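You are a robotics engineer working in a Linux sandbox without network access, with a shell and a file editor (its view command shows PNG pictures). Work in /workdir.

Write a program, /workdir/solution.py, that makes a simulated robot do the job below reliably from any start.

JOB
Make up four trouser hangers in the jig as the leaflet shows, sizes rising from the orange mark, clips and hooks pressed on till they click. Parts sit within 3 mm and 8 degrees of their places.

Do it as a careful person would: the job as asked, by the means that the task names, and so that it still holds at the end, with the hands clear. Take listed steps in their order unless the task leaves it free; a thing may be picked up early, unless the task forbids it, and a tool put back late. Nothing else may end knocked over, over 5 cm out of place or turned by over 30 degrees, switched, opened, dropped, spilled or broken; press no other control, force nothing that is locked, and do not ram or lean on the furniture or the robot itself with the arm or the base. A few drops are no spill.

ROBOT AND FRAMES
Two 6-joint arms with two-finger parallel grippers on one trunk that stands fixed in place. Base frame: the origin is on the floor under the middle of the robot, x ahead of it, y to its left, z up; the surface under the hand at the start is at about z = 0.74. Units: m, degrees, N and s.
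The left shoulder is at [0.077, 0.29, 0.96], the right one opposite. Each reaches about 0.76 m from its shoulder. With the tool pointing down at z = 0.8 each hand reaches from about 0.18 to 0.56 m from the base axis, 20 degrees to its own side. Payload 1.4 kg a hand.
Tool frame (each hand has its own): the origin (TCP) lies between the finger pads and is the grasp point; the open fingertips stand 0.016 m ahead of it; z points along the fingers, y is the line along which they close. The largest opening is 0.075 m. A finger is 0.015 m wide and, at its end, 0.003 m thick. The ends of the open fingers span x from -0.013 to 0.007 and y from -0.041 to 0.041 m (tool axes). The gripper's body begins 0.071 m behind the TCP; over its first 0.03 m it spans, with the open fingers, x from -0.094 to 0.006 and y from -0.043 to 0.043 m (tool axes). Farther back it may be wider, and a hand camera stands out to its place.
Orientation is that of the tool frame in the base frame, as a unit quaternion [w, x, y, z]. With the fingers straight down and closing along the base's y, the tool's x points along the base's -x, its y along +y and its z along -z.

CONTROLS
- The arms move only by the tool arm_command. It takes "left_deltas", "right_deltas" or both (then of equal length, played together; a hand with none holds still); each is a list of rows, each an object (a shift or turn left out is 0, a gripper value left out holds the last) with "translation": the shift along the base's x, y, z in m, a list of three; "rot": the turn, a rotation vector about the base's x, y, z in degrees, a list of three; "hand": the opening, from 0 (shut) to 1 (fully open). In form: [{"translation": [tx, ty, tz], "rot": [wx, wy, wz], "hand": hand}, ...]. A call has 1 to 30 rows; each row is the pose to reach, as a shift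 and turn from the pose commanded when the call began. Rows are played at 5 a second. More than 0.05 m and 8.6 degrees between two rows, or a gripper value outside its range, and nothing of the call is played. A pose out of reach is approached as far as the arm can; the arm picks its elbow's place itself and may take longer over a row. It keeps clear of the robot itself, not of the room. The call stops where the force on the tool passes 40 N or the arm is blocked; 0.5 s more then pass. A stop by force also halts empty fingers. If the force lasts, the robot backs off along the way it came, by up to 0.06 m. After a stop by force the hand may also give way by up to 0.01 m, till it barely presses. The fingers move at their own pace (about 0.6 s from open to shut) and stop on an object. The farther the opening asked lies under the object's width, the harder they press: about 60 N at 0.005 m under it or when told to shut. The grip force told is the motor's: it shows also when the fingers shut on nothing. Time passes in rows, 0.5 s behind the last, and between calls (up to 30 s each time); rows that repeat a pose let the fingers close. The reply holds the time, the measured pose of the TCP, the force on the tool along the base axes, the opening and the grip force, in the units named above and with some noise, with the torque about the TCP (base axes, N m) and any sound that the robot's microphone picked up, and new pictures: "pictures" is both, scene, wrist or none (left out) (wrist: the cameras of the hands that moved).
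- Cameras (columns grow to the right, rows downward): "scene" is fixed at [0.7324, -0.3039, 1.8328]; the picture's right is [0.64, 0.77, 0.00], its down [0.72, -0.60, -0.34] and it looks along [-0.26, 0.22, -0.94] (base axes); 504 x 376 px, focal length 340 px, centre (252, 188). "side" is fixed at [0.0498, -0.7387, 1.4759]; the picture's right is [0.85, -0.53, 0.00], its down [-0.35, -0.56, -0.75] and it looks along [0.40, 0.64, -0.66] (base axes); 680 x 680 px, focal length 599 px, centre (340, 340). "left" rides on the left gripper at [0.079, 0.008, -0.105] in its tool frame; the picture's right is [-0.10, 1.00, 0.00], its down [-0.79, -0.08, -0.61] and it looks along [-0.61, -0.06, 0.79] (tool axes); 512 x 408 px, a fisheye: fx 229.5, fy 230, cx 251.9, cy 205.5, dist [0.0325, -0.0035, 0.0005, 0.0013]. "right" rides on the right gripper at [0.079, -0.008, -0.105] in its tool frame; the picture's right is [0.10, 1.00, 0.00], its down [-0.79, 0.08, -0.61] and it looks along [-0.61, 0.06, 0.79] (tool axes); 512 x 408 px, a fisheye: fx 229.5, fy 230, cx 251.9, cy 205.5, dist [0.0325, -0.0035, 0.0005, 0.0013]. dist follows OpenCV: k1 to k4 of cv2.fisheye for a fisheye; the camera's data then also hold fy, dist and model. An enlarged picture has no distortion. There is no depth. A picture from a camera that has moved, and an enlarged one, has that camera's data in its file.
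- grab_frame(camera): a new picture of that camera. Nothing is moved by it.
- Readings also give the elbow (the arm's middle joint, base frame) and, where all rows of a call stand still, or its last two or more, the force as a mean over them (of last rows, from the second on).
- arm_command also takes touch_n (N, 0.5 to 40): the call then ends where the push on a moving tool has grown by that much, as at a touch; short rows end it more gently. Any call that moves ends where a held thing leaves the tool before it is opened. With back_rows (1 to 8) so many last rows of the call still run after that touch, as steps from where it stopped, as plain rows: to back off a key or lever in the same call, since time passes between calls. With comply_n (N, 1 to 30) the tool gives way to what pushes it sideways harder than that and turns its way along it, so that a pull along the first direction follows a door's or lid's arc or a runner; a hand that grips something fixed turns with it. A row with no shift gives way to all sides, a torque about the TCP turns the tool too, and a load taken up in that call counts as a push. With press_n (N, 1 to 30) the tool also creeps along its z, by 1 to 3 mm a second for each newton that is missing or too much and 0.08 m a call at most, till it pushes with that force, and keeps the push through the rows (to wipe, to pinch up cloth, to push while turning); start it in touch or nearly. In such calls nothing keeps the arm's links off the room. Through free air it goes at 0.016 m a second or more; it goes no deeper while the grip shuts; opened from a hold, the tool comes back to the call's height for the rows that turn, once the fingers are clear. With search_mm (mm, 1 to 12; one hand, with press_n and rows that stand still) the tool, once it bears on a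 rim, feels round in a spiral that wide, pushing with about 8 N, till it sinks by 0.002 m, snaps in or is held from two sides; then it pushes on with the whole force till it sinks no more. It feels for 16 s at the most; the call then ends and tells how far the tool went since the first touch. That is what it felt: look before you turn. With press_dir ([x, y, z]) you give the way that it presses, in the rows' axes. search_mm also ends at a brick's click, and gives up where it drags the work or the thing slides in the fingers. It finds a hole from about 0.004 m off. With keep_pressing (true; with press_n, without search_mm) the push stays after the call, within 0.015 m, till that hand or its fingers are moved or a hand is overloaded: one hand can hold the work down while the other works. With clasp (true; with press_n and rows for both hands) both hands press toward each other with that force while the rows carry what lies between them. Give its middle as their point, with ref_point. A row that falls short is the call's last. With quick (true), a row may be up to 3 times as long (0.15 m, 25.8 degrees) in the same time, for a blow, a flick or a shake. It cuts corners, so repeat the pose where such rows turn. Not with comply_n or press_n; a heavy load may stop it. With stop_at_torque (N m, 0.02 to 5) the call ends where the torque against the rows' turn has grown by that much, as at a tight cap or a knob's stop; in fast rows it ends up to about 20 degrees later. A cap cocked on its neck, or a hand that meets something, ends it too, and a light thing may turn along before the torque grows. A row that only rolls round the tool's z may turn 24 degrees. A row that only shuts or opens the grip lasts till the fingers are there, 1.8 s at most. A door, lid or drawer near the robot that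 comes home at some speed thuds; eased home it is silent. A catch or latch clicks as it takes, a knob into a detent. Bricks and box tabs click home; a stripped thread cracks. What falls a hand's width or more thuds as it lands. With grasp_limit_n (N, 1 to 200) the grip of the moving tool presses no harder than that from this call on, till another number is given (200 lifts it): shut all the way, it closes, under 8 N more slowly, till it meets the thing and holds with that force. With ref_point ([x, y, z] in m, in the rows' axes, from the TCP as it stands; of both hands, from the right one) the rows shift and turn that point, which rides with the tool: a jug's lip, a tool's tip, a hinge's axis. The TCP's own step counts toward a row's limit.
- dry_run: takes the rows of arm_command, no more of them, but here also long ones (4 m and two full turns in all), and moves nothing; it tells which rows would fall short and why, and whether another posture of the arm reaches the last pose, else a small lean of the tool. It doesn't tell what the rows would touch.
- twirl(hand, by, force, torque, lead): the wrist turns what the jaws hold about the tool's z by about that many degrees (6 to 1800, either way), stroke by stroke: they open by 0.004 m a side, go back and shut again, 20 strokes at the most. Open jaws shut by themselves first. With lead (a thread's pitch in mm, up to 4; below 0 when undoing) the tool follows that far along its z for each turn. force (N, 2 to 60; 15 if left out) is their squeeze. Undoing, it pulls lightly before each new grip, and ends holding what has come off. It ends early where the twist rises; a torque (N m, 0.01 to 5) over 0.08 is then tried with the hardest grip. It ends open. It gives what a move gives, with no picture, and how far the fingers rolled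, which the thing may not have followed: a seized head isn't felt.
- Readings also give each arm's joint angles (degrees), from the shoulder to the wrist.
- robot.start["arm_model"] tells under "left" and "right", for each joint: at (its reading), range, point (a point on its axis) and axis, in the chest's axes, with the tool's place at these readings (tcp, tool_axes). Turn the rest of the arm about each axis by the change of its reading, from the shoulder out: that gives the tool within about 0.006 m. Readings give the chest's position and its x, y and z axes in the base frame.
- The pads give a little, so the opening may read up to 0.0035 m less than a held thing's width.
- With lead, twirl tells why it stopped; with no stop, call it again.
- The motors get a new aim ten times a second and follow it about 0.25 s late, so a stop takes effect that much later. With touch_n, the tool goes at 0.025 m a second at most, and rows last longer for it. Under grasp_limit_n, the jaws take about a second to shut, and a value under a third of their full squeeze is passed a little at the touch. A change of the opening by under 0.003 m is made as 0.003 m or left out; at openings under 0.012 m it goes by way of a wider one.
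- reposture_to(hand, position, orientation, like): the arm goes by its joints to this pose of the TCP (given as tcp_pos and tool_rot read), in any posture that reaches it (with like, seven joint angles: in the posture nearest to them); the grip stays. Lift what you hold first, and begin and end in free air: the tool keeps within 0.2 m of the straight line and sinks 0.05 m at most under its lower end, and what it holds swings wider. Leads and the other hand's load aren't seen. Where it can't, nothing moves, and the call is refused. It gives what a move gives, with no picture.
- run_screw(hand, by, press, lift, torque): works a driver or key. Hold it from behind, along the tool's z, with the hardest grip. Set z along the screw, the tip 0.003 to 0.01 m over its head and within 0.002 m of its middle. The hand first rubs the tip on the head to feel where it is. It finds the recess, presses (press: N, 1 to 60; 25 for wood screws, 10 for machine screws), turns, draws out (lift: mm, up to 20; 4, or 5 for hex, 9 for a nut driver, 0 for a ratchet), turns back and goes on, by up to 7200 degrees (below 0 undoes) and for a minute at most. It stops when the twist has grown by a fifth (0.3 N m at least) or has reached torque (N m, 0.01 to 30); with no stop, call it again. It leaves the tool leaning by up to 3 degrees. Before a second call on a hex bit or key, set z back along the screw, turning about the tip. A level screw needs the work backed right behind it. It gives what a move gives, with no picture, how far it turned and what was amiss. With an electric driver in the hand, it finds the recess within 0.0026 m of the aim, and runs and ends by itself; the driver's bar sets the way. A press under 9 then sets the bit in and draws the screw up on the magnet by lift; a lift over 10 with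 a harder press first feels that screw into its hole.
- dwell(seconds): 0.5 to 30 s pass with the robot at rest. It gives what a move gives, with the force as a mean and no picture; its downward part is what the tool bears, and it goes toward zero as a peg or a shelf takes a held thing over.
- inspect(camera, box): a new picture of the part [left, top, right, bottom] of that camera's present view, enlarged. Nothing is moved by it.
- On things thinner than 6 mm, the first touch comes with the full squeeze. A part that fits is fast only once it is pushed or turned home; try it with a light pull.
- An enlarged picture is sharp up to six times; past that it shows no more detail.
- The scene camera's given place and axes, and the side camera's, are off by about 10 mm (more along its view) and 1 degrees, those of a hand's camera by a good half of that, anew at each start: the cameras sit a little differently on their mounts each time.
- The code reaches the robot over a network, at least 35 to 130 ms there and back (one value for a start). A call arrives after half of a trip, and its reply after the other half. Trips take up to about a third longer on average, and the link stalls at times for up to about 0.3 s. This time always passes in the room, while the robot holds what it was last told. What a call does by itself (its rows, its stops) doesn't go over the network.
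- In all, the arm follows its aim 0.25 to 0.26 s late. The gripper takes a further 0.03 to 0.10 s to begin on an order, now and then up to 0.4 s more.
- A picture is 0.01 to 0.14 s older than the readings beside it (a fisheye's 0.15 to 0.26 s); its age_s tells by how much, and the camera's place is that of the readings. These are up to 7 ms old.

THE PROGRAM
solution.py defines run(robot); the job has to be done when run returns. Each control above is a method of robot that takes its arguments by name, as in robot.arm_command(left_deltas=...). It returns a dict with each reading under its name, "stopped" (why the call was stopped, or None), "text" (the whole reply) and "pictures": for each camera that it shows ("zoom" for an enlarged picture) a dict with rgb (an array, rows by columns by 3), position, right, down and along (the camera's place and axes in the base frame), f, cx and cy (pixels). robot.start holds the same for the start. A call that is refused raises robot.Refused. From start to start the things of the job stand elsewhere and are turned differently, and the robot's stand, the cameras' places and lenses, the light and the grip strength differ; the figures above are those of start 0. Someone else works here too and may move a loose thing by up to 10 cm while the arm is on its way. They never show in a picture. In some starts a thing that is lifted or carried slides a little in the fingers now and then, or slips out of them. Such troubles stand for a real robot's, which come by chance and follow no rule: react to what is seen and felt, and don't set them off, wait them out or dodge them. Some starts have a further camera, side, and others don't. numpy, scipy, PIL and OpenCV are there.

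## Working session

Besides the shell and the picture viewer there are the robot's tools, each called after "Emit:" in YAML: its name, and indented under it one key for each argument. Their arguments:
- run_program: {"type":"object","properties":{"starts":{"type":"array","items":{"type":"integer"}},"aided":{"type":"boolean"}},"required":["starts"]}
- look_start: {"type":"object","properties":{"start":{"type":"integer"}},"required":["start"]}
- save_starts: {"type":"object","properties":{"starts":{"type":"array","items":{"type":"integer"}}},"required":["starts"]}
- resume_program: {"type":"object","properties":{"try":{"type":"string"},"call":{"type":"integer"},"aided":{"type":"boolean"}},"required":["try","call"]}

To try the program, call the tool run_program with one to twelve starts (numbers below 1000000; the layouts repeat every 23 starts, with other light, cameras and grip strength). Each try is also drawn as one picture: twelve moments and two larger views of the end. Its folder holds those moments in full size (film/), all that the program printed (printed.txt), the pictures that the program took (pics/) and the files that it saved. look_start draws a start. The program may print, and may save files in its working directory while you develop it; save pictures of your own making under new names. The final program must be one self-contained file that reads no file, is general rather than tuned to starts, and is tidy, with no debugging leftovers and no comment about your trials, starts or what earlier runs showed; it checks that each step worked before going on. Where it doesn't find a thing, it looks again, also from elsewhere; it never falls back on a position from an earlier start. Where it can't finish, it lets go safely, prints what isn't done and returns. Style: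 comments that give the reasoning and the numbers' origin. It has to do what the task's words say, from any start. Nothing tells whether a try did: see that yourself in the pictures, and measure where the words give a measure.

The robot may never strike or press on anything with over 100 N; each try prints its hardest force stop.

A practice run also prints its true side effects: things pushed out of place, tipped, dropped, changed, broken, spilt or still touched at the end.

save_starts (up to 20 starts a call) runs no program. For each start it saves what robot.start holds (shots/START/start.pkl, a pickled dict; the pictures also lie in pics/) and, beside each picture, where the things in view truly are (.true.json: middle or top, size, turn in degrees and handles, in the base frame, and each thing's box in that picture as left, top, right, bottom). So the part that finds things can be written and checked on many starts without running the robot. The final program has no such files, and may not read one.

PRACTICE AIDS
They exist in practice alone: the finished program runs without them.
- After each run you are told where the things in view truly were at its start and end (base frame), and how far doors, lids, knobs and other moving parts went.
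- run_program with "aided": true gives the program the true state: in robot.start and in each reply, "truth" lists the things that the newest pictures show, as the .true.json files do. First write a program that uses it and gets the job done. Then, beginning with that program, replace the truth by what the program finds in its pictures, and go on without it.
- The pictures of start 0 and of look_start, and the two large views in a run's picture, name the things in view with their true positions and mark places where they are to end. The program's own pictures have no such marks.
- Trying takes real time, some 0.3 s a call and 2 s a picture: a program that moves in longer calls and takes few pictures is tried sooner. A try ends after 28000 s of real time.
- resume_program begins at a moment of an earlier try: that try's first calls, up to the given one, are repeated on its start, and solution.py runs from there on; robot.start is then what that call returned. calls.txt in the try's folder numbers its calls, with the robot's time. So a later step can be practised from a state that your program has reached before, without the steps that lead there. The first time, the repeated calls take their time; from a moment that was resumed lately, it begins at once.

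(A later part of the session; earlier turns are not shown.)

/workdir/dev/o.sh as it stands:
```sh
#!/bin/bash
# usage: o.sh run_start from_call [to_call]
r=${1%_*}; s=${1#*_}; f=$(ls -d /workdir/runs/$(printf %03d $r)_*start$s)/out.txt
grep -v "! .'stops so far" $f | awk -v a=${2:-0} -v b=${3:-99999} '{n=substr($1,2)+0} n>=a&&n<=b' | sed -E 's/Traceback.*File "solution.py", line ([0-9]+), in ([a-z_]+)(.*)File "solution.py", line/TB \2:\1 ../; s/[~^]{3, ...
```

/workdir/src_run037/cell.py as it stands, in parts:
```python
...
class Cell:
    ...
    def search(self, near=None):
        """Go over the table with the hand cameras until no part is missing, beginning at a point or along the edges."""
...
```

View /workdir/view/a.png

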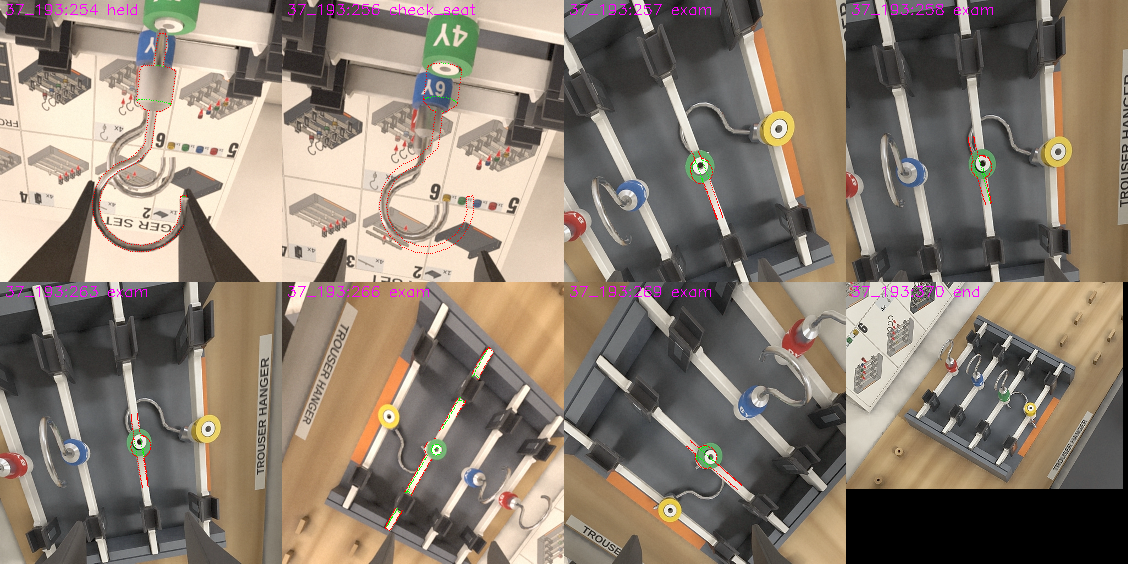

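```bash
cd /workdir && W=140 dev/o.sh 37_193 853 1250 | grep -v -E "held hook|press" | cut -c1-110 | awk '/ hop /{printf "%s%s%s%s ", $7,","$8,":",$10; next}{print "\n"$0}' | grep -v '^$' | cut -c1-330; cat dev/hk3.py | head -40
```

```text
c854 p174 pre hook [58 60] [-0.5 0.9 0.1] [-0.3 -0.1 -0.3]
c858 p175 closed 0.0136 0.015 [-0.3 0.1 -0.2 0.3 0 0.1] [-0.6 -0.3 1.7]
c860 p176 step pass 8.8 R hold[0 -9 91] w4
c865 p176 offer hook [56 43] [1.3 -1 -0] [1.8 0.4 0.6]
c869 p177 closed 0.0032 0.004 [-0.4 0.8 -0.5 0.3 -0.1 -0.2] [0.1 -0.9 0.2]
c872 p178 step pass 3.3 L hold[0 0 27] w15
c876 p178 offer hook [59 54] [0.1 1.8 2.1] [-0.9 -0.9 0.6]
c880 p179 closed 0.0132 0.015 [0.5 0.1 -0.4 -0.2 0.1 -0.2] [1.5 1.2 0.8]
c883 p180 step fit 0.8 L hold[0 0 27] w15 y73 l-28 t1
c885 p180 jig left 0.59 [0.3 0.5 -0.6 0 0.3 -0] 1
c887 p182 target blue marker [58 58] [-0.5 0.4 0.1] [0 -0.7 0]
c887 p183 TROUBLE a hook has turned in the fingers aim<fit
c889 p184 step fit 2.8 L hold[0 0 27] w15 y70 l-28 t4
c891 p184 jig left 0.59 [0 -0.1 -0.6 0.1 0.1 -0.1] 0
c893 p186 target blue marker [61 64] [-0.1 0.2 -0] [0 -0.1 0]
[0,-0.1:-2.7 [-0.5,1.5:-2.5 [0.1,-1.4:-2.6 [1.4,2.2:-2.4 [2.7,0.1:-2.2 [-1.5,-1:-2.4 [0.7,0.8:-2.3 [0.9,0.1:-2.4 [-0.7,0.6:-2.4 [2.1,-1.2:-2.4 [-0.5,-2:-2.8 [-1.9,0.3:-2.6 [1.2,-2:-2.8 [0.9,3.1:-3.4 [-2.5,3:-3.0 [-1.3,3.8:-3.6 
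c1033 p203 TROUBLE a hook does not go in thread<fit
c1035 p204 step fit 4.8 L hold[0 0 27] w15 y71 l-27 t4
c1037 p204 jig left 0.57 [1.4 1.6 -0.5 0.1 0.1 0.1] 3
c1039 p206 target blue marker [60 63] [-0.4 -1.1 0.1] [0 0 0]
[0.3,0.6:-3.0 [0,-0.6:-3.0 [-1.9,0.6:-2.8 [-1.4,2.4:-2.9 [-0.8,-2.1:-3.1 [1.7,-1.2:-3.1 [0.8,1.9:-2.8 [1.9,0.3:-2.7 [-2,-0.4:-2.9 [0.7,-1.5:-2.9 [-0.5,1.7:-2.8 [0.8,-3.5:-3.0 [0.7,3.8:-2.9 [3.3,2.4:-3.2 [-1.7,-2.6:-3.0 [3.1,-3.5:-2.9 
c1181 p223 TROUBLE a hook does not go in thread<fit
c1183 p224 step fit 6.8 L hold[0 0 27] w15 y72 l-28 t4
c1185 p224 jig left 0.58 [1.1 1.3 -0.6 0 0.1 0.1] 2
c1187 p226 target blue marker [55 55] [0.4 -1 0] [0 0 0]
[-0.8,0.7:-3.5 [0,-0.6:-3.1 [-0.1,1:-3.3 [1.6,0.7:-3.4 [-2.4,-0.5:-3.2 [-1.4,-2.3:-3.0 [1.6,-2.3:-6.7 
c1243 p233 down [0.7 -1.9 2.3 -0.2 0.2 0.1] [-0.5 -0.3 1.9]
c1248 p233 ! ['heard: snap']
import re,glob,sys,os
import numpy as np
rows=[]
for run in sys.argv[1:]:
  for d in sorted(glob.glob(f'/workdir/runs/{int(run):03d}_*')):
    cur=None; seat=''
    for l in open(d+'/out.txt'):
        w=l.split()
        if len(w)>2 and w[2]=='===': seat=' '.join(w[3:]); cur=None
        if not seat.startswith('hook'): continue
        if 'step fit' in l:
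            m=re.search(r'([LR]) hold.* w(\d+) y(-?\d+) l(-?\d+)',l); cur=dict(id=os.path.basename(d)[1:].replace('start','')+':'+w[1][1:],seat=seat[-1],arm=m[1],w=int(m[2]),y=int(m[3]),l=int(m[4]),hops=[],ok=False); rows.append(cur)
        elif cur and w[2]=='hop':
            a=re.findall(r'\[(.*?)\]',l); cur['hops'].append([float(x) for x in a[1].split()[:2]]+[float(re.search(r'\] (-?[\d.]+) \[',l)[1])])
        elif cur and w[2]=='down': cur['ok']=True; cur['down']=[float(x) for x in re.findall(r'\[(.*?)\]',l)[0].split()[:3]]
        elif cur and w[2]=='target': cur['tg']=re.findall(r'\[(.*?)\]',l)[1]
rows=[r for r in rows if r['hops'] and r['w']==15]
for lo,hi in ((-90,-20),(-20,0),(0,20),(20,38),(38,90)):
    R=[r for r in rows if lo<=r['l']<hi]
    print('lean',lo,hi,' '.join(str(len(r['hops']))+'x'*(not r['ok']) for r in R))
    print('   found at (across, toward cam side):',' '.join('%.1f/%.1f'%(r['hops'][-1][0]*np.sign(r['y']),r['hops'][-1][1]*np.sign(r['y'])) for r in R if r['ok']))
    print('   rim depth:',' '.join('%.1f'%np.mean([h[2] for h in r['hops'][:len(r['hops'])-r['ok']]]) for r in R if len(r['hops'])>r['ok']))
if os.environ.get('V'):
  for r in rows:
    if len(r['hops'])>2: print(r['id'],r['seat'],r['arm'],r['y'],r['l'],'tg',r.get('tg'),'OK' if r['ok'] else 'x',' '.join('%.1f/%.1f(%.1f)'%tuple(h) for h in r['hops']))
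```

```bash
cd /workdir && python3 dev/hk3.py 34 35 37 | cut -c1-420; sed -i 's/rows=\[r for r in rows if r\[.hops.\] and r\[.w.\]==15\]/rows=[r for r in rows if r["hops"] and r["w"]==int(os.environ.get("HW",15))]/' dev/hk3.py; echo W44; HW=44 python3 dev/hk3.py 34 35 37 | grep -A1 "^lean.* [0-9]* [0-9]" | cut -c1-200; sed -n '/^def hook_pieces/,/^JIG, BAR/p' src/parts.py; sed -n '/^def marker_pieces/,/^def hook/p' src/parts.py; grep -n -A14 "HOOKS.holds\|^HOOKS" src/plan.py src/survey.py | cut -c1-170 | head -50
```

```text
lean -90 -20 2x 7 1 3 1 2 1 1 1 1 1 1 1 1 2 1 5 8 1 1 1 3 1 1 1 2 1 1 1 2 1 1 1 2 4 1 1 1 1 1 3 1 1 1 1 6 1 1 16x 16x 7 1 1 2 2 1 1 1 4 1 2 1 1 2
   found at (across, toward cam side): -1.4/-0.7 -0.6/0.5 0.2/0.8 0.7/-0.0 -0.7/0.6 0.4/0.3 -0.4/-0.3 -0.2/-0.4 0.1/0.0 0.6/-0.8 -0.3/0.3 -0.1/-0.0 0.1/-1.4 -0.3/-2.4 -0.0/-0.2 -1.4/-2.1 0.7/-2.9 -0.5/-0.7 0.1/-0.4 0.6/0.0 1.2/-0.6 1.0/-0.1 -0.5/-0.5 0.4/-0.6 0.5/-1.2 0.0/0.5 1.3/-0.5 0.4/-0.2 0.4/1.1 0.6/-0.3 -1.9/0.2 -0.8/-1.1 -0.4/0.1 -0.5/-2.5 0.0/-0.4 0.8/0.5 -0.2/0.3 0.2/-0.3 0.1/-0.6 0.0/-1.8 -0.7/-0.6 0.4/0.5
   rim depth: 1.0 -1.4 0.0 -0.3 -0.2 -0.4 -1.1 -1.2 -0.2 -2.7 -1.4 -1.2 -1.6 -1.6 -2.7 -2.9 -3.2 -1.6 -3.7 -0.8 -2.1 -1.3
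lean -20 0 2 9 1 7 2 1 1 1 1 1 1
   found at (across, toward cam side): -1.6/1.2 1.2/-1.0 -0.9/0.3 1.1/-0.4 -0.7/1.5 -0.1/0.1 -0.3/0.7 -0.9/0.0 -0.0/0.5 0.2/0.2 0.5/-0.5
   rim depth: -5.4 -1.2 -0.8 -4.5
lean 0 20 
   found at (across, toward cam side): 
   rim depth: 
lean 20 38 16x 2 5
   found at (across, toward cam side): -0.3/0.6 0.7/2.8
   rim depth: -1.8 -1.2 -1.6
lean 38 90 3 3 3 9 1 15 16x 1
   found at (across, toward cam side): -0.2/-0.7 -0.0/-2.1 1.9/-0.0 -0.1/1.6 -0.7/0.5 -0.2/1.6 -1.0/0.7
   rim depth: -1.1 -4.0 -0.8 -1.6 -1.1 -1.7
W44
lean -20 0 1
   found at (across, toward cam side): 0.0/0.0
--
lean 0 20 1 2 1 1 2 8 1 1
   found at (across, toward cam side): -0.0/-0.0 -0.3/-0.4 0.6/0.7 0.0/0.0 0.0/0.0 0.0/0.0 -0.0/-0.0 -0.0/-0.0
--
lean 20 38 11 2 1 16x 3 12 9 14 16x 1 16x 16 16x 16 12 1 11
   found at (across, toward cam side): 0.0/-0.0 0.0/0.0 -0.0/-0.0 0.0/-0.0 0.0/0.0 0.0/0.0 3.7/0.6 0.4/-0.2 1.6/2.2 -0.0/0.0 -0.8/-0.2 -0.0/0.0 0.0/0.0
--
lean 38 90 7 8 12 7 7 13 1 6 15 6
   found at (across, toward cam side): 0.0/0.0 0.0/0.0 0.0/0.0 0.0/0.0 0.7/1.3 0.0/-0.0 0.0/-0.0 -0.7/0.8 0.0/0.0 0.0/-0.0
def hook_pieces(sides=24):
    runs = np.diff(WIRE, axis=0)
    runs /= norm(runs, axis=1)[:, None]
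    mitres = np.vstack([runs[:1], runs]) + np.vstack([runs, runs[-1:]])
    mitres *= 2 / (mitres * mitres).sum(1)[:, None]
    rings = [[(a, y + b * v, z - b * u) for a, b, _ in lathe([(1.6, 0)], sides // 2)]
             for (y, z), (u, v) in zip(WIRE, mitres)]
    return [lathe([(1.3, 0), (2, 1.2), (2, 14)], sides // 2), lathe([(7.5, 14), (7.5, 27.3), (3.8, 30.3)], sides)] + \
        [a + b for a, b in zip(rings, rings[1:])]


def finger_pieces(s):
    """The finger on side s of the tool, with its pad in the plane y = 0."""
    sections = ((14.5, -5.5, 0, 2.9), (-11.4, -26.9, 0.5, 7.5), (-37.8, -51.4, 2.5, 17.9), (-53, -98, 3.5, 23),
                (-71, -98, 4, 24))
    levels = [box((back, 7), (s * inner, s * outer), (z,)) for z, back, inner, outer in sections]
    return [a + b for a, b in zip(levels, levels[1:])]


JIG, BAR, CLIP = Shape(jig_pieces() + board_pieces(), 2.5), Shape(bar_pieces()), Shape(clip_pieces(), 0.8)
def marker_pieces(sides=24):
    return [lathe([(11, 0), (11, 16)], sides), lathe([(6.4, -0.25), (6.4, 16.25)], sides)]


LOOP_Z, LOOP_R = 72.7, 20.3
WIRE = np.array([(0, 30.3), (0, 45.9)] + [(-LOOP_R * math.cos(a), LOOP_Z + LOOP_R * math.sin(a))
                                        for a in np.linspace(-71, 200, 15) * DEG])


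def hook_pieces(sides=24):
src/plan.py:136:HOOKS.holds = [Hold((0, 0, 26.7), (0, 0, 0.5), Z, 15, 0, fitting=True, round_=True)] + \
src/plan.py-137-    [Hold((0, 0, LOOP_Z), (0, 0, 0), rx(a * DEG) @ Y, 44, 0.5) for a in (-10, 5, 20, 35, 50)] + \
src/plan.py-138-    [Hold((0, *at), (0, 0, 0), X, 4, 1.2) for at in WIRE[3:-1:3]]
src/plan.py-139-# A curved wire that is pinched in its own plane may roll over between the pads, so it costs more.
src/plan.py:140:HOOKS.holds += [Hold((0, *(a + b) / 2), (0, 0, 0), (0, *(b - a)), 4, 2.5, round_=True)
src/plan.py-141-                for a, b in zip(WIRE[::2], WIRE[1::2])]
src/plan.py-142-# With the loop between the fingers the hand can only lean along the bar. Across the loop it leans, and reaches, ahead.
src/plan.py-143-# But so the hook can swing about the pinch, which makes this the last choice.
src/plan.py:144:HOOKS.holds += [Hold((0, 0, LOOP_Z), (0, 0, 0), Y, 44, 6, fitting=True)]
src/plan.py-145-
src/plan.py-146-
src/plan.py-147-class Grasp:
src/plan.py-148-    """The tool at T, opened so far, about to take a hold; `grip` is the tool's pose in the part's frame then."""
src/plan.py-149-
src/plan.py-150-    def __init__(self, arm, hold, T, grip, opening, cost):
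src/plan.py-151-        self.arm, self.hold, self.T, self.grip, self.opening, self.cost = arm, hold, T, grip, opening, cost
src/plan.py-152-
src/plan.py-153-
src/plan.py-154-def closings(hold, T, may_turn=False):
src/plan.py-155-    """Directions to close along, each with the turn that the fingers give the part, and a cost."""
src/plan.py-156-    axis = T[:3, :3] @ hold.axis
src/plan.py-157-    level = unit(np.cross(axis, UP)) if abs(axis[2]) < 0.97 else unit(np.cross(axis, X))
src/plan.py-158-    if hold.round:
--
src/survey.py:177:HOOKS = Kind('hook', HOOK, 4, 38, [(ON_FACE, 360), (ON_BACK, 360)])
src/survey.py-178-KINDS = [BARS, CLIPS, *MARKERS, HOOKS]
src/survey.py-179-# Clips and hooks may also stand in their holders on the board.
src/survey.py-180-CLIPS.stands = [pose(None, (x / 1000, y / 1000, 0)) for x, y in PEGS]
src/survey.py:181:HOOKS.stands = [pose(rz(yaw * DEG), (x / 1000, y / 1000, 0.002)) for x, y in SOCKETS for yaw in range(0, 360, 30)]
src/survey.py-182-
src/survey.py-183-
src/survey.py-184-def table_balance(top, jig):
src/survey.py-185-    """Channel gains that make the table just beside the board grey."""
src/survey.py-186-    local = apply(inv(jig), top.ground[::4, ::4])
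src/survey.py-187-    outside = np.maximum(np.abs(local[..., 0] + 0.02) - 0.17, np.abs(local[..., 1]) - 0.43)
src/survey.py-188-    colours = top.rgb[::4, ::4][(outside > 0.01) & (outside < 0.035) & top.covered[::4, ::4]] + 1
src/survey.py-189-    return np.median(colours[:, 1:2] / colours, axis=0)
src/survey.py-190-
src/survey.py-191-
src/survey.py-192-def skin(pieces, spacing):
src/survey.py-193-    """Points all over the faces of convex pieces, about so far apart."""
src/survey.py-194-    points = []
src/survey.py-195-    for corners in pieces:
```

```bash
cd /workdir; cat > dev/dr2.py <<'E'
import re,glob,os,sys
n=0
for d in sorted(glob.glob('/workdir/runs/03[1457]_*')):
    if not os.path.exists(d+'/out.txt'): continue
    L=open(d+'/out.txt').read().split('\n'); seat=''; out=[]; n+=1
    for i,l in enumerate(L):
        w=l.split()
        if len(w)>2 and w[2]=='===': seat=' '.join(w[3:5])
        if 'TROUBLE' in l and ('left the tool' in l or 'left the fingers' in l):
            at=next((re.search(r'examine (\S+).* at \[(.*?)\]',m) for m in L[i:i+14] if ' examine ' in m and max(map(int,re.search(r'\[(.*?)\]',m)[1].split()))>45),None)
            p=[round(float(x)) for x in at[2].split()] if at else None
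            out.append(f"{seat}/{l.split()[-1].split('<')[-1]}:{p}{'*IN*' if p and abs(p[0])<115 and abs(p[1])<130 else ''}")
    if out: print(os.path.basename(d)[1:].replace('start',''),' ; '.join(out)[:420])
print(n,'runs')
E
python3 dev/dr2.py
```

```text
31_113 hook 2/fill_seats:[34, 241, 6]
31_116 hook 4/fill_seats:[-165, -125, 5]
31_117 hook 4/fill_seats:[-46, 175, 5]
31_120 hook 2/fill_seats:[-42, 161, 5]
31_123 bar 3/fill_seats:[-141, 268, 10] ; blue marker/fill_seats:[21, -222, 8] ; hook 2/fill_seats:[129, 206, 4] ; hook 1/fill_seats:[156, 368, -1]
34_139 left clip/fill_seats:[-74, -321, 12]
34_144 yellow marker/fill_seats:[-174, -309, 8] ; hook 2/fill_seats:[158, 182, -2] ; hook 2/fill_seats:[13, -176, 5]
34_147 bring out/bring_out:None
34_148 bar 2/fill_seats:[-46, 34, 16]*IN*
34_149 hook 3/fill_seats:[131, 263, 7]
34_150 right clip/fill_seats:[2, 125, 25]*IN*
34_152 right clip/fill_seats:[18, -185, 10] ; hook 4/fill_seats:[32, 195, 5]
35_166 bar 3/fill_seats:[25, 25, 42]*IN* ; bar 1/fill_seats:[-120, 185, 11] ; right clip/fill_seats:[27, -192, 12]
35_168 hook 2/fill_seats:[47, 342, 5]
35_176 hook 3/fill_seats:[-41, 270, 5] ; hook 3/fill_seats:[-7, 215, 6] ; hook 1/fill_seats:[39, 316, 5]
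35_179 hook 4/fill_seats:[4, -188, 5]
37_185 hook 4/fill_seats:[-134, 163, 5] ; hook 2/fill_seats:[-193, 205, -1]
37_186 right clip/fill_seats:[-23, -174, 10]
37_194 bring out/bring_out:[89, 23, 8]*IN*
37_196 hook 2/fill_seats:[109, 414, 6]
44 runs
```

```bash
cd /workdir && ls && wc -l src/*.py
```

```text
build.sh
dev
exp
pics
runs
shots
solution.py
src
src_ctx2
src_ctx4a
src_ctx4b
src_ctx5a
src_ctx6a
src_ctx8a
src_run031
src_run034
src_run035
src_run037
start0
view
   255 src/arm.py
   366 src/cell.py
   249 src/fit.py
   209 src/job.py
   156 src/kin.py
   388 src/main.py
    82 src/parts.py
   364 src/plan.py
   174 src/route.py
   328 src/survey.py
  2571 total
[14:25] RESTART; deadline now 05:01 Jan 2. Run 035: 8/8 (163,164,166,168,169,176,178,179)
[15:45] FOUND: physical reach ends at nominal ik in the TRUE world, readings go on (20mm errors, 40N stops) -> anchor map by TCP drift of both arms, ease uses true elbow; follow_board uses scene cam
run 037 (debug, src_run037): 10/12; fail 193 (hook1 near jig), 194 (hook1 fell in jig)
```

```bash
cd /workdir && cat src/main.py
```

```text
# ---------------------------------------------------------------- the job
class Entry:
    """How a kind of part goes into its seat.

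    At `mouth` mm above the seat it would strike a rim if it were off, and at `drop` mm the hand stops lowering it.
    `doubt` is how far off the aim may be and `catch` how much the fit forgives: across and along the bar (mm),
    and about the upright (degrees). It may go in turned by `askew` degrees about the jig's axes.
    The hand that brings it has to be able to `push` with so many newtons, and aims anew after so many `tries`.
    """

    def __init__(self, mouth, drop, doubt, catch, askew, push=5, tries=6, clicks=False):
        self.mouth, self.drop, self.askew, self.push = mouth / 1000, drop / 1000, np.array(askew) * DEG, push
        self.hover, self.tries, self.clicks = self.mouth - self.drop + 0.012, tries, clicks
        self.doubt, self.catch = (np.array(v) * [0.001, 0.001, DEG] for v in (doubt, catch))


BARS.entry = Entry(12, 0, (1.2, 1.5, 1.2), (2, 2, 1), (1, 4, 0))
# The fingers would stand on the bar's bumps, so a clip slides the last 10 mm by itself.
CLIPS.entry = Entry(41, 10, (2.2, 0, 0), (1.8, 9, 9), (5, 2.5, 1.5), clicks=True)
HOOKS.entry = Entry(14, 1.5, (1.3, 1.6, 0), (1.1, 1.1, 90), (2.5, 2.5, 4.5), push=40, tries=16, clicks=True)
for each in MARKERS:
    each.entry = Entry(17, 2.5, (1.3, 1.3, 0), (1, 1, 90), (3, 3, 0))


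class Seat:
    """A place in the jig (mm in its frame), and the part that has been fitted there."""

    def __init__(self, name, kind, jig, place, bar=None):
        self.name, self.kind, self.bar, self.part, self.steps = name, kind, bar, None, 0
        self.T = jig @ pose(None, np.array(place) / 1000)

    def offset(self, part):
        """How far a part's middle is from its place (m), and how it is turned."""
        T = nearest(self.T @ self.kind.twins, part.T)
        turn = pose_error(part.T, T)[3:] * [1, 1, self.kind not in MARKERS]
        return norm(part.centre() - apply(T, self.kind.centre)), turn

    def holds(self, part):
        """The job allows 3 mm and 8 degrees; the pictures add up to 2 mm, and an unpressed clip stands 1 mm high."""
        distance, turn = self.offset(part)
        # The slots let a bar turn by 0.2 degrees and shift by 1 mm; an end that is out tilts it by 2.6 degrees.
        if self.kind is BARS and (distance > 0.0035 or abs(turn[2]) > 0.8 * DEG or abs(turn[0]) > 1.3 * DEG):
            return False
        return distance < 0.005 and norm(turn) < 7 * DEG


def seats_of(jig):
    """All seats in the leaflet's order. Within a step the far hanger comes first, as the hands lean toward the robot.

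    The orange mark is at the jig's near edge; the sizes are yellow 2Y, green 4Y, blue 6Y and red 8Y.
    """
    slots = {4: 90, 3: 30, 2: -30, 1: -90}
    bars = {n: Seat(f'bar {n}', BARS, jig, (x, 0, 40)) for n, x in slots.items()}
    clips = [Seat(f'{side} clip {n}', CLIPS, jig, (x, y, 17.5), bars[n])
             for side, y in (('left', 75), ('right', -75)) for n, x in slots.items()]
    markers = [Seat(MARKERS[n - 1].name, MARKERS[n - 1], jig, (x, 0, 61), bars[n]) for n, x in slots.items()]
    hooks = [Seat(f'hook {n}', HOOKS, jig, (x, 0, 64), bars[n]) for n, x in slots.items()]
    return [*bars.values(), *clips, *markers, *hooks]


class Job(Handler):
    def __init__(self, robot):
        super().__init__(robot)
        self.seats = []

    def loose(self):
        return [p for p in self.parts if all(p is not seat.part for seat in self.seats)]

    def next_seat(self, kind):
        return min((seat for seat in self.seats if seat.kind is kind), key=lambda seat: bool(seat.part))

    def route(self, part, seat):
        goal = shifted(seat.T, part.kind.entry.drop * UP)
        return Route(self.arms, part, goal, self.space(part), self.failed, self.dice)

    def pick_cost(self, part, space):
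        return min((g.cost for arm in self.arms for g in best(grasps(arm, part.kind, part.T, space), 4)), default=20)

    def choose(self, seat):
        """The loose part for a seat: one that lies in its way, else the easiest."""
        def cost(part):
            return self.pick_cost(part, self.space(part)) + 2 * part.troubles - 100 * (seat.offset(part)[0] < 0.03)

        for _ in range(3):
            choice = [p for p in self.loose() if p.kind is seat.kind]
            if choice:
                return min(choice, key=cost)
            self.search()
        raise DeadEnd(f'no {seat.kind.name} is to be found')

    def take_up(self, part, seat, must_lay=False):
        """Look at a part and pick it up so that it can go on to its seat, unless it is there after all."""
        part.troubles += 1
        if not self.examine(part):
            raise Lost(part, 'is not where it was')
        if seat.holds(part) and not part.kind.entry.clicks:
            seat.part, part.T = part, seat.T
            return
        step = self.route(part, seat).first_grasp(part.T, must_lay=must_lay)
        if not step.what:
            raise (DeadEnd if part.troubles > 7 else Trouble)(f'no hand can take a {part.kind.name} as it lies')
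        say('route', step.what, round(step.cost, 1), desc(step.grasp))  #D
        self.pick(part, step.grasp)
        part.troubles -= 1

    def bring_out(self):
        """Move parts out from behind the jig that could not be reached over the hangers later."""
        for part in self.loose():
            own = [seat for seat in self.seats if seat.kind is part.kind]
            later = Space(self.jig, [Part(seat.kind, seat.T) for seat in self.seats[:self.seats.index(own[-1])]], part)
            cost = self.pick_cost(part, later)
            behind = cost == 20 and abs(apply(inv(self.jig), part.centre())[1]) < 0.2
            if behind or (cost > 4 and self.pick_cost(part, Space(self.jig, [], part)) < cost - 1.5):
                say('=== bring out', part.kind.name, round(cost, 1))  #D
                for _ in range(3):
                    try:
                        if not self.holder():
                            self.take_up(part, own[0], must_lay=True)
                        self.put_aside(self.holder())
                        break
                    except Trouble as trouble:
                        self.cope(trouble)
                        if part not in self.parts:
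                            break

    def put_aside(self, arm):
        part = arm.load
        step = self.route(part, self.next_seat(part.kind)).by_table(arm.held)
        if not step.what:
            self.set_down_unseen(arm)
            raise Lost(part, 'had to be let go anyhow')
        self.lay_down(arm, step)

    def holder(self):
        return next((arm for arm in self.arms if arm.load), None)

    def cope(self, trouble):
        for _ in range(3):
            say('TROUBLE', trouble, tag=2)  #D
            try:
                return self.recover(trouble)
            except Trouble as more:
                trouble = more

    def fill_seats(self):
        """Take step after step, each from what is seen and felt then, until every seat has its part."""
        last, setbacks = None, 0
        while seat := next((s for s in self.seats if not s.part), None):
            if seat is not last:
                say('===', seat.name)  #D
                self.failed.clear()
            last = seat
            seat.steps += 1
            if seat.steps > 40:
                raise DeadEnd(f'the {seat.name} could not be fitted')
            try:
                self.advance(seat, setbacks > 3)
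                setbacks = 0
            except Trouble as trouble:
                self.cope(trouble)
                setbacks += 1

    def advance(self, seat, afresh):
        """One step. After setbacks in a row something is not as thought, so the part and its bar are seen `afresh`."""
        dump(self, seat)  #D
        arm = self.holder()
        if afresh and (arm or seat.bar):
            say('NOTE afresh')  #D
            if arm:
                self.put_aside(arm)
            if seat.bar:
                self.check_bar(seat.bar)
        elif not arm:
            self.take_up(self.choose(seat), seat)
        elif arm.load.kind is not seat.kind:
            self.put_aside(arm)
        else:
            step = self.route(arm.load, seat).next_step(arm.held)
            say('step', step.what, round(step.cost, 1), step.what and desc(step.grasp))  #D
            if step.what == 'fit':
                self.fit(arm, seat, step.grasp)
            elif step.what == 'pass':
                self.hand_over(arm, step)
            elif step.what == 'lay':
                self.lay_down(arm, step)
            else:
                self.put_aside(arm)

    def follow_board(self):
        """The board lies loose on the table. Tells whether it has slid, and moves the map with it.

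        The scene camera decides, as it shares none of the arms' errors.
        """
        top, fixture = self.overview(self.scene_pictures(), self.jig, (0.22, 0.47), 0.001), Thing(JIG, self.jig)
        for wider in (6, 1):
            fixture.cov = spread((2 * wider, 2 * wider, 0.1), (0.02, 0.02, 0.5 * wider))
            quality = Fit(fixture).observe(top, fixture, need=0.15, most=700)
        say('NOTE jig again', round(quality, 2), pose_error(fixture.T, self.jig) * U); shot(top, [fixture], 'again')  #D
        move = levelled(fixture.T, BOARD_TOP) @ inv(self.jig)
        corners = apply(self.jig, JIG_CORNERS)
        if quality < 0.2 or norm(apply(move, corners) - corners, axis=1).max() < 0.002:
            return False
        self.jig = move @ self.jig
        for each in self.parts + self.seats:
            each.T = move @ each.T
        return True

    def aim(self, arm, seat, place):
        """The tool pose that puts the held part in its seat, turned as `place` is, from pictures taken just above."""
        part = self.carried(arm)
        sighting = self.sight_jig(arm, surprise=14) or self.sight_jig(arm, surprise=14)
        if not sighting and self.follow_board():
            raise Trouble('the board has slid')
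        # With the board in its place, it is the arm that is farther off than usual.
        sighting = sighting or self.sight_jig(arm, surprise=30)
        # What the calibration leaves over, in this posture, is made up for by moving the goal.
        here = arm.camera() @ inv(sighting.T) if sighting else np.eye(4)
        self.check_grip(arm, 1, 0.7 if part.kind is BARS else 1.5)
        mouth = apply(seat.T, part.kind.entry.mouth * UP)
        if seat.bar:
            # The marker hides the neck from a hook, but sits on it within 0.4 mm.
            marker = next(s for s in self.seats if s.bar is seat.bar and s.kind in MARKERS)
            under = marker if part.kind is HOOKS else seat.bar
            target = Part(under.kind, here @ under.T)
            target.doubt((0.6, 0.9, 0.4), (0.1, 0.5, 0.15))
            reach = 0.035 if under.kind is BARS else 0.015
            view = arm.look(mouth + [[0, -reach, -0.015], [0, reach, -0.015], [0, 0, 0.005]], 0.012)
            view.screens += self.screens(arm, under.part)
            if not refit(view, target):
                under.part = None if sighting else under.part
                raise Trouble(f'the {under.name} is not seen in its seat')
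            here = nearest([target.T, target.flipped()], under.T) @ inv(under.T)
        T = pose(place[:3, :3], seat.T[:3, 3] + apply(here, mouth) - mouth) @ arm.held.grip
        if norm(pose_error(T, arm.tool())[3:]) > 3.5 * DEG:
            raise Trouble(f'a {part.kind.name} has turned in the fingers')
        return T

    def thread(self, arm, T):
        """Lower the held part toward the tool pose T. If it meets a rim, lift it and try the likeliest spot left."""
        entry, goal = arm.load.kind.entry, T @ inv(arm.held.grip)
        spots = np.vstack([np.zeros(3), self.dice.normal(size=(400, 3)) * 1.3])
        # Large errors of aim are less rare than a bell curve has them.
        chances = (1 + (spots ** 2) @ (entry.doubt > 0) / 3) ** -2.5
        spots *= entry.doubt

        def off():
            return pose_error(self.carried(arm).T, goal)

        for attempt in range(entry.tries):
            x, y, yaw = spots[np.argmax(chances)]
            aimed = nudged(goal, np.array([x, y, 0, 0, 0, yaw])) @ arm.held.grip
            above = shifted(aimed, (entry.mouth + 0.004) * UP)
            arm.line(above)
            arm.settle(above, entry.catch[0] / 2, 5)
            arm.line(shifted(aimed, entry.mouth * UP))
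            tried, free = off()[[0, 1, 5]], arm.get('wrist_force')[2]
            if math.hypot(tried[0] - x, tried[1] - y) > 0.0045:
                raise Trouble(f'a {arm.load.kind.name} is kept off its seat')
            # Two steps: in a stiff posture 8 mm would push so hard on a rim that the part turns in the fingers.
            for _ in range(2):
                if arm.get('wrist_force')[2] < free + 4 or off()[2] < entry.mouth - 0.0025:
                    arm.line(shifted(arm.tool(), -0.004 * UP))
            say('hop', np.array([x * 1000, y * 1000, yaw / DEG]), tried * [1000, 1000, 57], round(1000 * (off()[2] - entry.mouth), 1), arm.get('wrist_force'))  #D
            # On a rim the arm's give lets the reading sink by 2 mm, with some 5 N.
            if off()[2] > entry.mouth - 0.0045 and arm.load.kind in MARKERS and attempt % 2:
                arm.line(shifted(aimed, (entry.mouth - 0.001) * UP))
                arm.feel()
                say('felt', off() * U, arm.get('wrist_force'))  #D
            if off()[2] < entry.mouth - 0.0045:
                arm.reach(shifted(aimed, entry.drop * UP))
                say('down', off() * U, arm.get('wrist_force'))  #D
                if off()[2] < entry.drop + 0.004:
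                    return
            # If the rim came early, the part hangs lower than was seen.
            early = np.clip(off()[2] - entry.mouth + 0.0006, 0, 0.003)
            goal = shifted(goal, early * UP)
            arm.line(shifted(above, (0.003 + early) * UP))
            if arm.load.kind is HOOKS:
                self.check_grip(arm, 0.4, 2)
            chances *= 1 - 0.97 * np.exp(-0.5 * (((spots - tried) / entry.catch) ** 2).sum(1) ** 2)
        raise Trouble(f'a {arm.load.kind.name} does not go in')

    def fit(self, arm, seat, grasp):
        part, entry, clicks = arm.load, seat.kind.entry, self.link.clicks
        self.failed.append(grasp)
        self.travel(arm, arm.joints_for(shifted(grasp.T, entry.hover * UP)))
        self.thread(arm, self.aim(arm, seat, grasp.T @ inv(grasp.grip)))
        for _ in range(2 * (part.kind is HOOKS)):
            stayed = self.link.clicks != clicks or arm.press(apply(inv(arm.held.grip), (0, 0, 0.018)))
            if not stayed and self.link.clicks == clicks:
                # Let go now, it would fall between the bars, where no hand gets at it.
                arm.line(shifted(grasp.T, entry.hover * UP))
                raise Trouble('a hook has tipped under the push')
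        self.let_go(arm, grasp.opening)
        part.T = nearest(seat.T @ part.kind.twins, part.T)
        for attempt in range(4 if part.kind is CLIPS else 1):
            if self.link.clicks == clicks:
                self.check_seat(arm, seat, part)
                if part.kind is CLIPS:
                    arm = self.press_clip(arm, seat, attempt)
        if entry.clicks and self.link.clicks <= clicks:
            raise Trouble(f'the {seat.name} has not clicked')
        seat.part, part.T = part, seat.T

    def check_seat(self, arm, seat, part):
        part.doubt((1.2, 1.5, 1.5), (0.7, 1, 0.5) if part.kind is BARS else (2, 2, 4))
        if not (self.watch(arm, part) and seat.holds(part)) and not self.examine(part):
            raise Lost(part, 'is not in its seat')
        say('seated', round(1000 * seat.offset(part)[0], 1), seat.offset(part)[1] / DEG)  #D
        if not seat.holds(part):
            raise Trouble(f'the {seat.name} is not well seated')

    def press_clip(self, last, seat, attempt):
        """Push a clip home with shut fingertips, which wedge between its two tabs. Tells which arm did it.

        The arm that was there `last` goes first; after that the two take turns.
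        """
        tip, others = np.array([0.001, 0, 0.016]), Space(self.jig, [s.part for s in self.seats if s.part])
        tools = pointing_at(apply(seat.T, (0, 0, 0.053)), range(-60, 61, 15), LEANS)
        tools, options = tools @ pose(None, -tip), []
        for arm in self.arms:
            out_of_turn = 3 * (arm is last) if attempt else 1.5 * (arm is not last)
            costs = (awkwardness(arm, tools, 0) + 0.5 * np.abs(tools[:, 0, 1]) + out_of_turn
                     + 0.3 * norm(tools - arm.tool(), axis=(1, 2)) + attempt * self.dice.random(len(tools)))
            options += [(cost, arm, T) for cost, T in zip(costs, tools) if np.isfinite(cost)]
        for _, arm, T in sorted(options, key=lambda o: o[0]):
            if others.room(T, 0) > 0 and may_push(arm, T, 45):
                break
        else:
            raise Trouble('there is no room to press a clip')
        touching = next(up for up in np.arange(0.015, -0.02, -0.0005)
                        if CLIPS.tree.query(hand_points(inv(seat.T) @ shifted(T, up * UP), 0))[0].min() < 0.0012)
        self.travel(arm, arm.joints_for(shifted(T, (touching + 0.018) * UP)), 0)
        arm.settle(shifted(T, (touching + 0.006) * UP), 0.001)
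        arm.line(shifted(T, (touching - 0.001) * UP))
        say('poke', round(touching * 1000, 1), desc(Grasp(arm, CLIPS.holds[0], T, 0, 0, 0)), arm.get('wrist_force'))  #D
        arm.press(tip)
        with contextlib.suppress(Trouble):
            arm.line(shifted(T, (touching + 0.025) * UP))
        return arm

    def check_bar(self, seat):
        """A bar that is no longer in its slots has to be fitted again. That is not decided on one look."""
        for _ in range(2):
            if self.examine(seat.part) and seat.holds(seat.part):
                say('bar ok', round(1000 * seat.offset(seat.part)[0], 1), seat.offset(seat.part)[1] / DEG)  #D
                seat.part.T = seat.T
                return
            say('NOTE bar off', round(1000 * seat.offset(seat.part)[0], 1), seat.offset(seat.part)[1] / DEG)  #D
        seat.part = None

    def hangers_in_place(self):
        """A last look at each bar. What has clicked is fast on it, and the hook keeps the marker on."""
        for seat in self.seats[:4]:
            with contextlib.suppress(Trouble):
                self.check_bar(seat)
        return all(seat.part for seat in self.seats)

    def make_up(self):
        self.get_ready()
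        self.seats = seats_of(self.jig)
        self.bring_out()
        self.fill_seats()
        while not self.hangers_in_place():
            self.fill_seats()

    def leave(self):
        """Lay down what is still held and draw both hands back."""
        for arm in self.arms * 2:
            try:
                if arm.load:
                    self.put_aside(arm)
                self.stand_by(arm)
            except Trouble as trouble:
                print(f'While drawing the {arm.side} hand back: {trouble}.')


def run(robot):
    job = Job(robot)
    try:
        job.make_up()
        print('Four hangers are made up.')
    except (Trouble, DeadEnd) as trouble:
        missing = ', '.join(seat.name for seat in job.seats if not seat.part) or 'all of the job'
        print(f'Stopped, as {trouble}. Not done: {missing}.')
    job.leave()
    final_look(job)  #D
```

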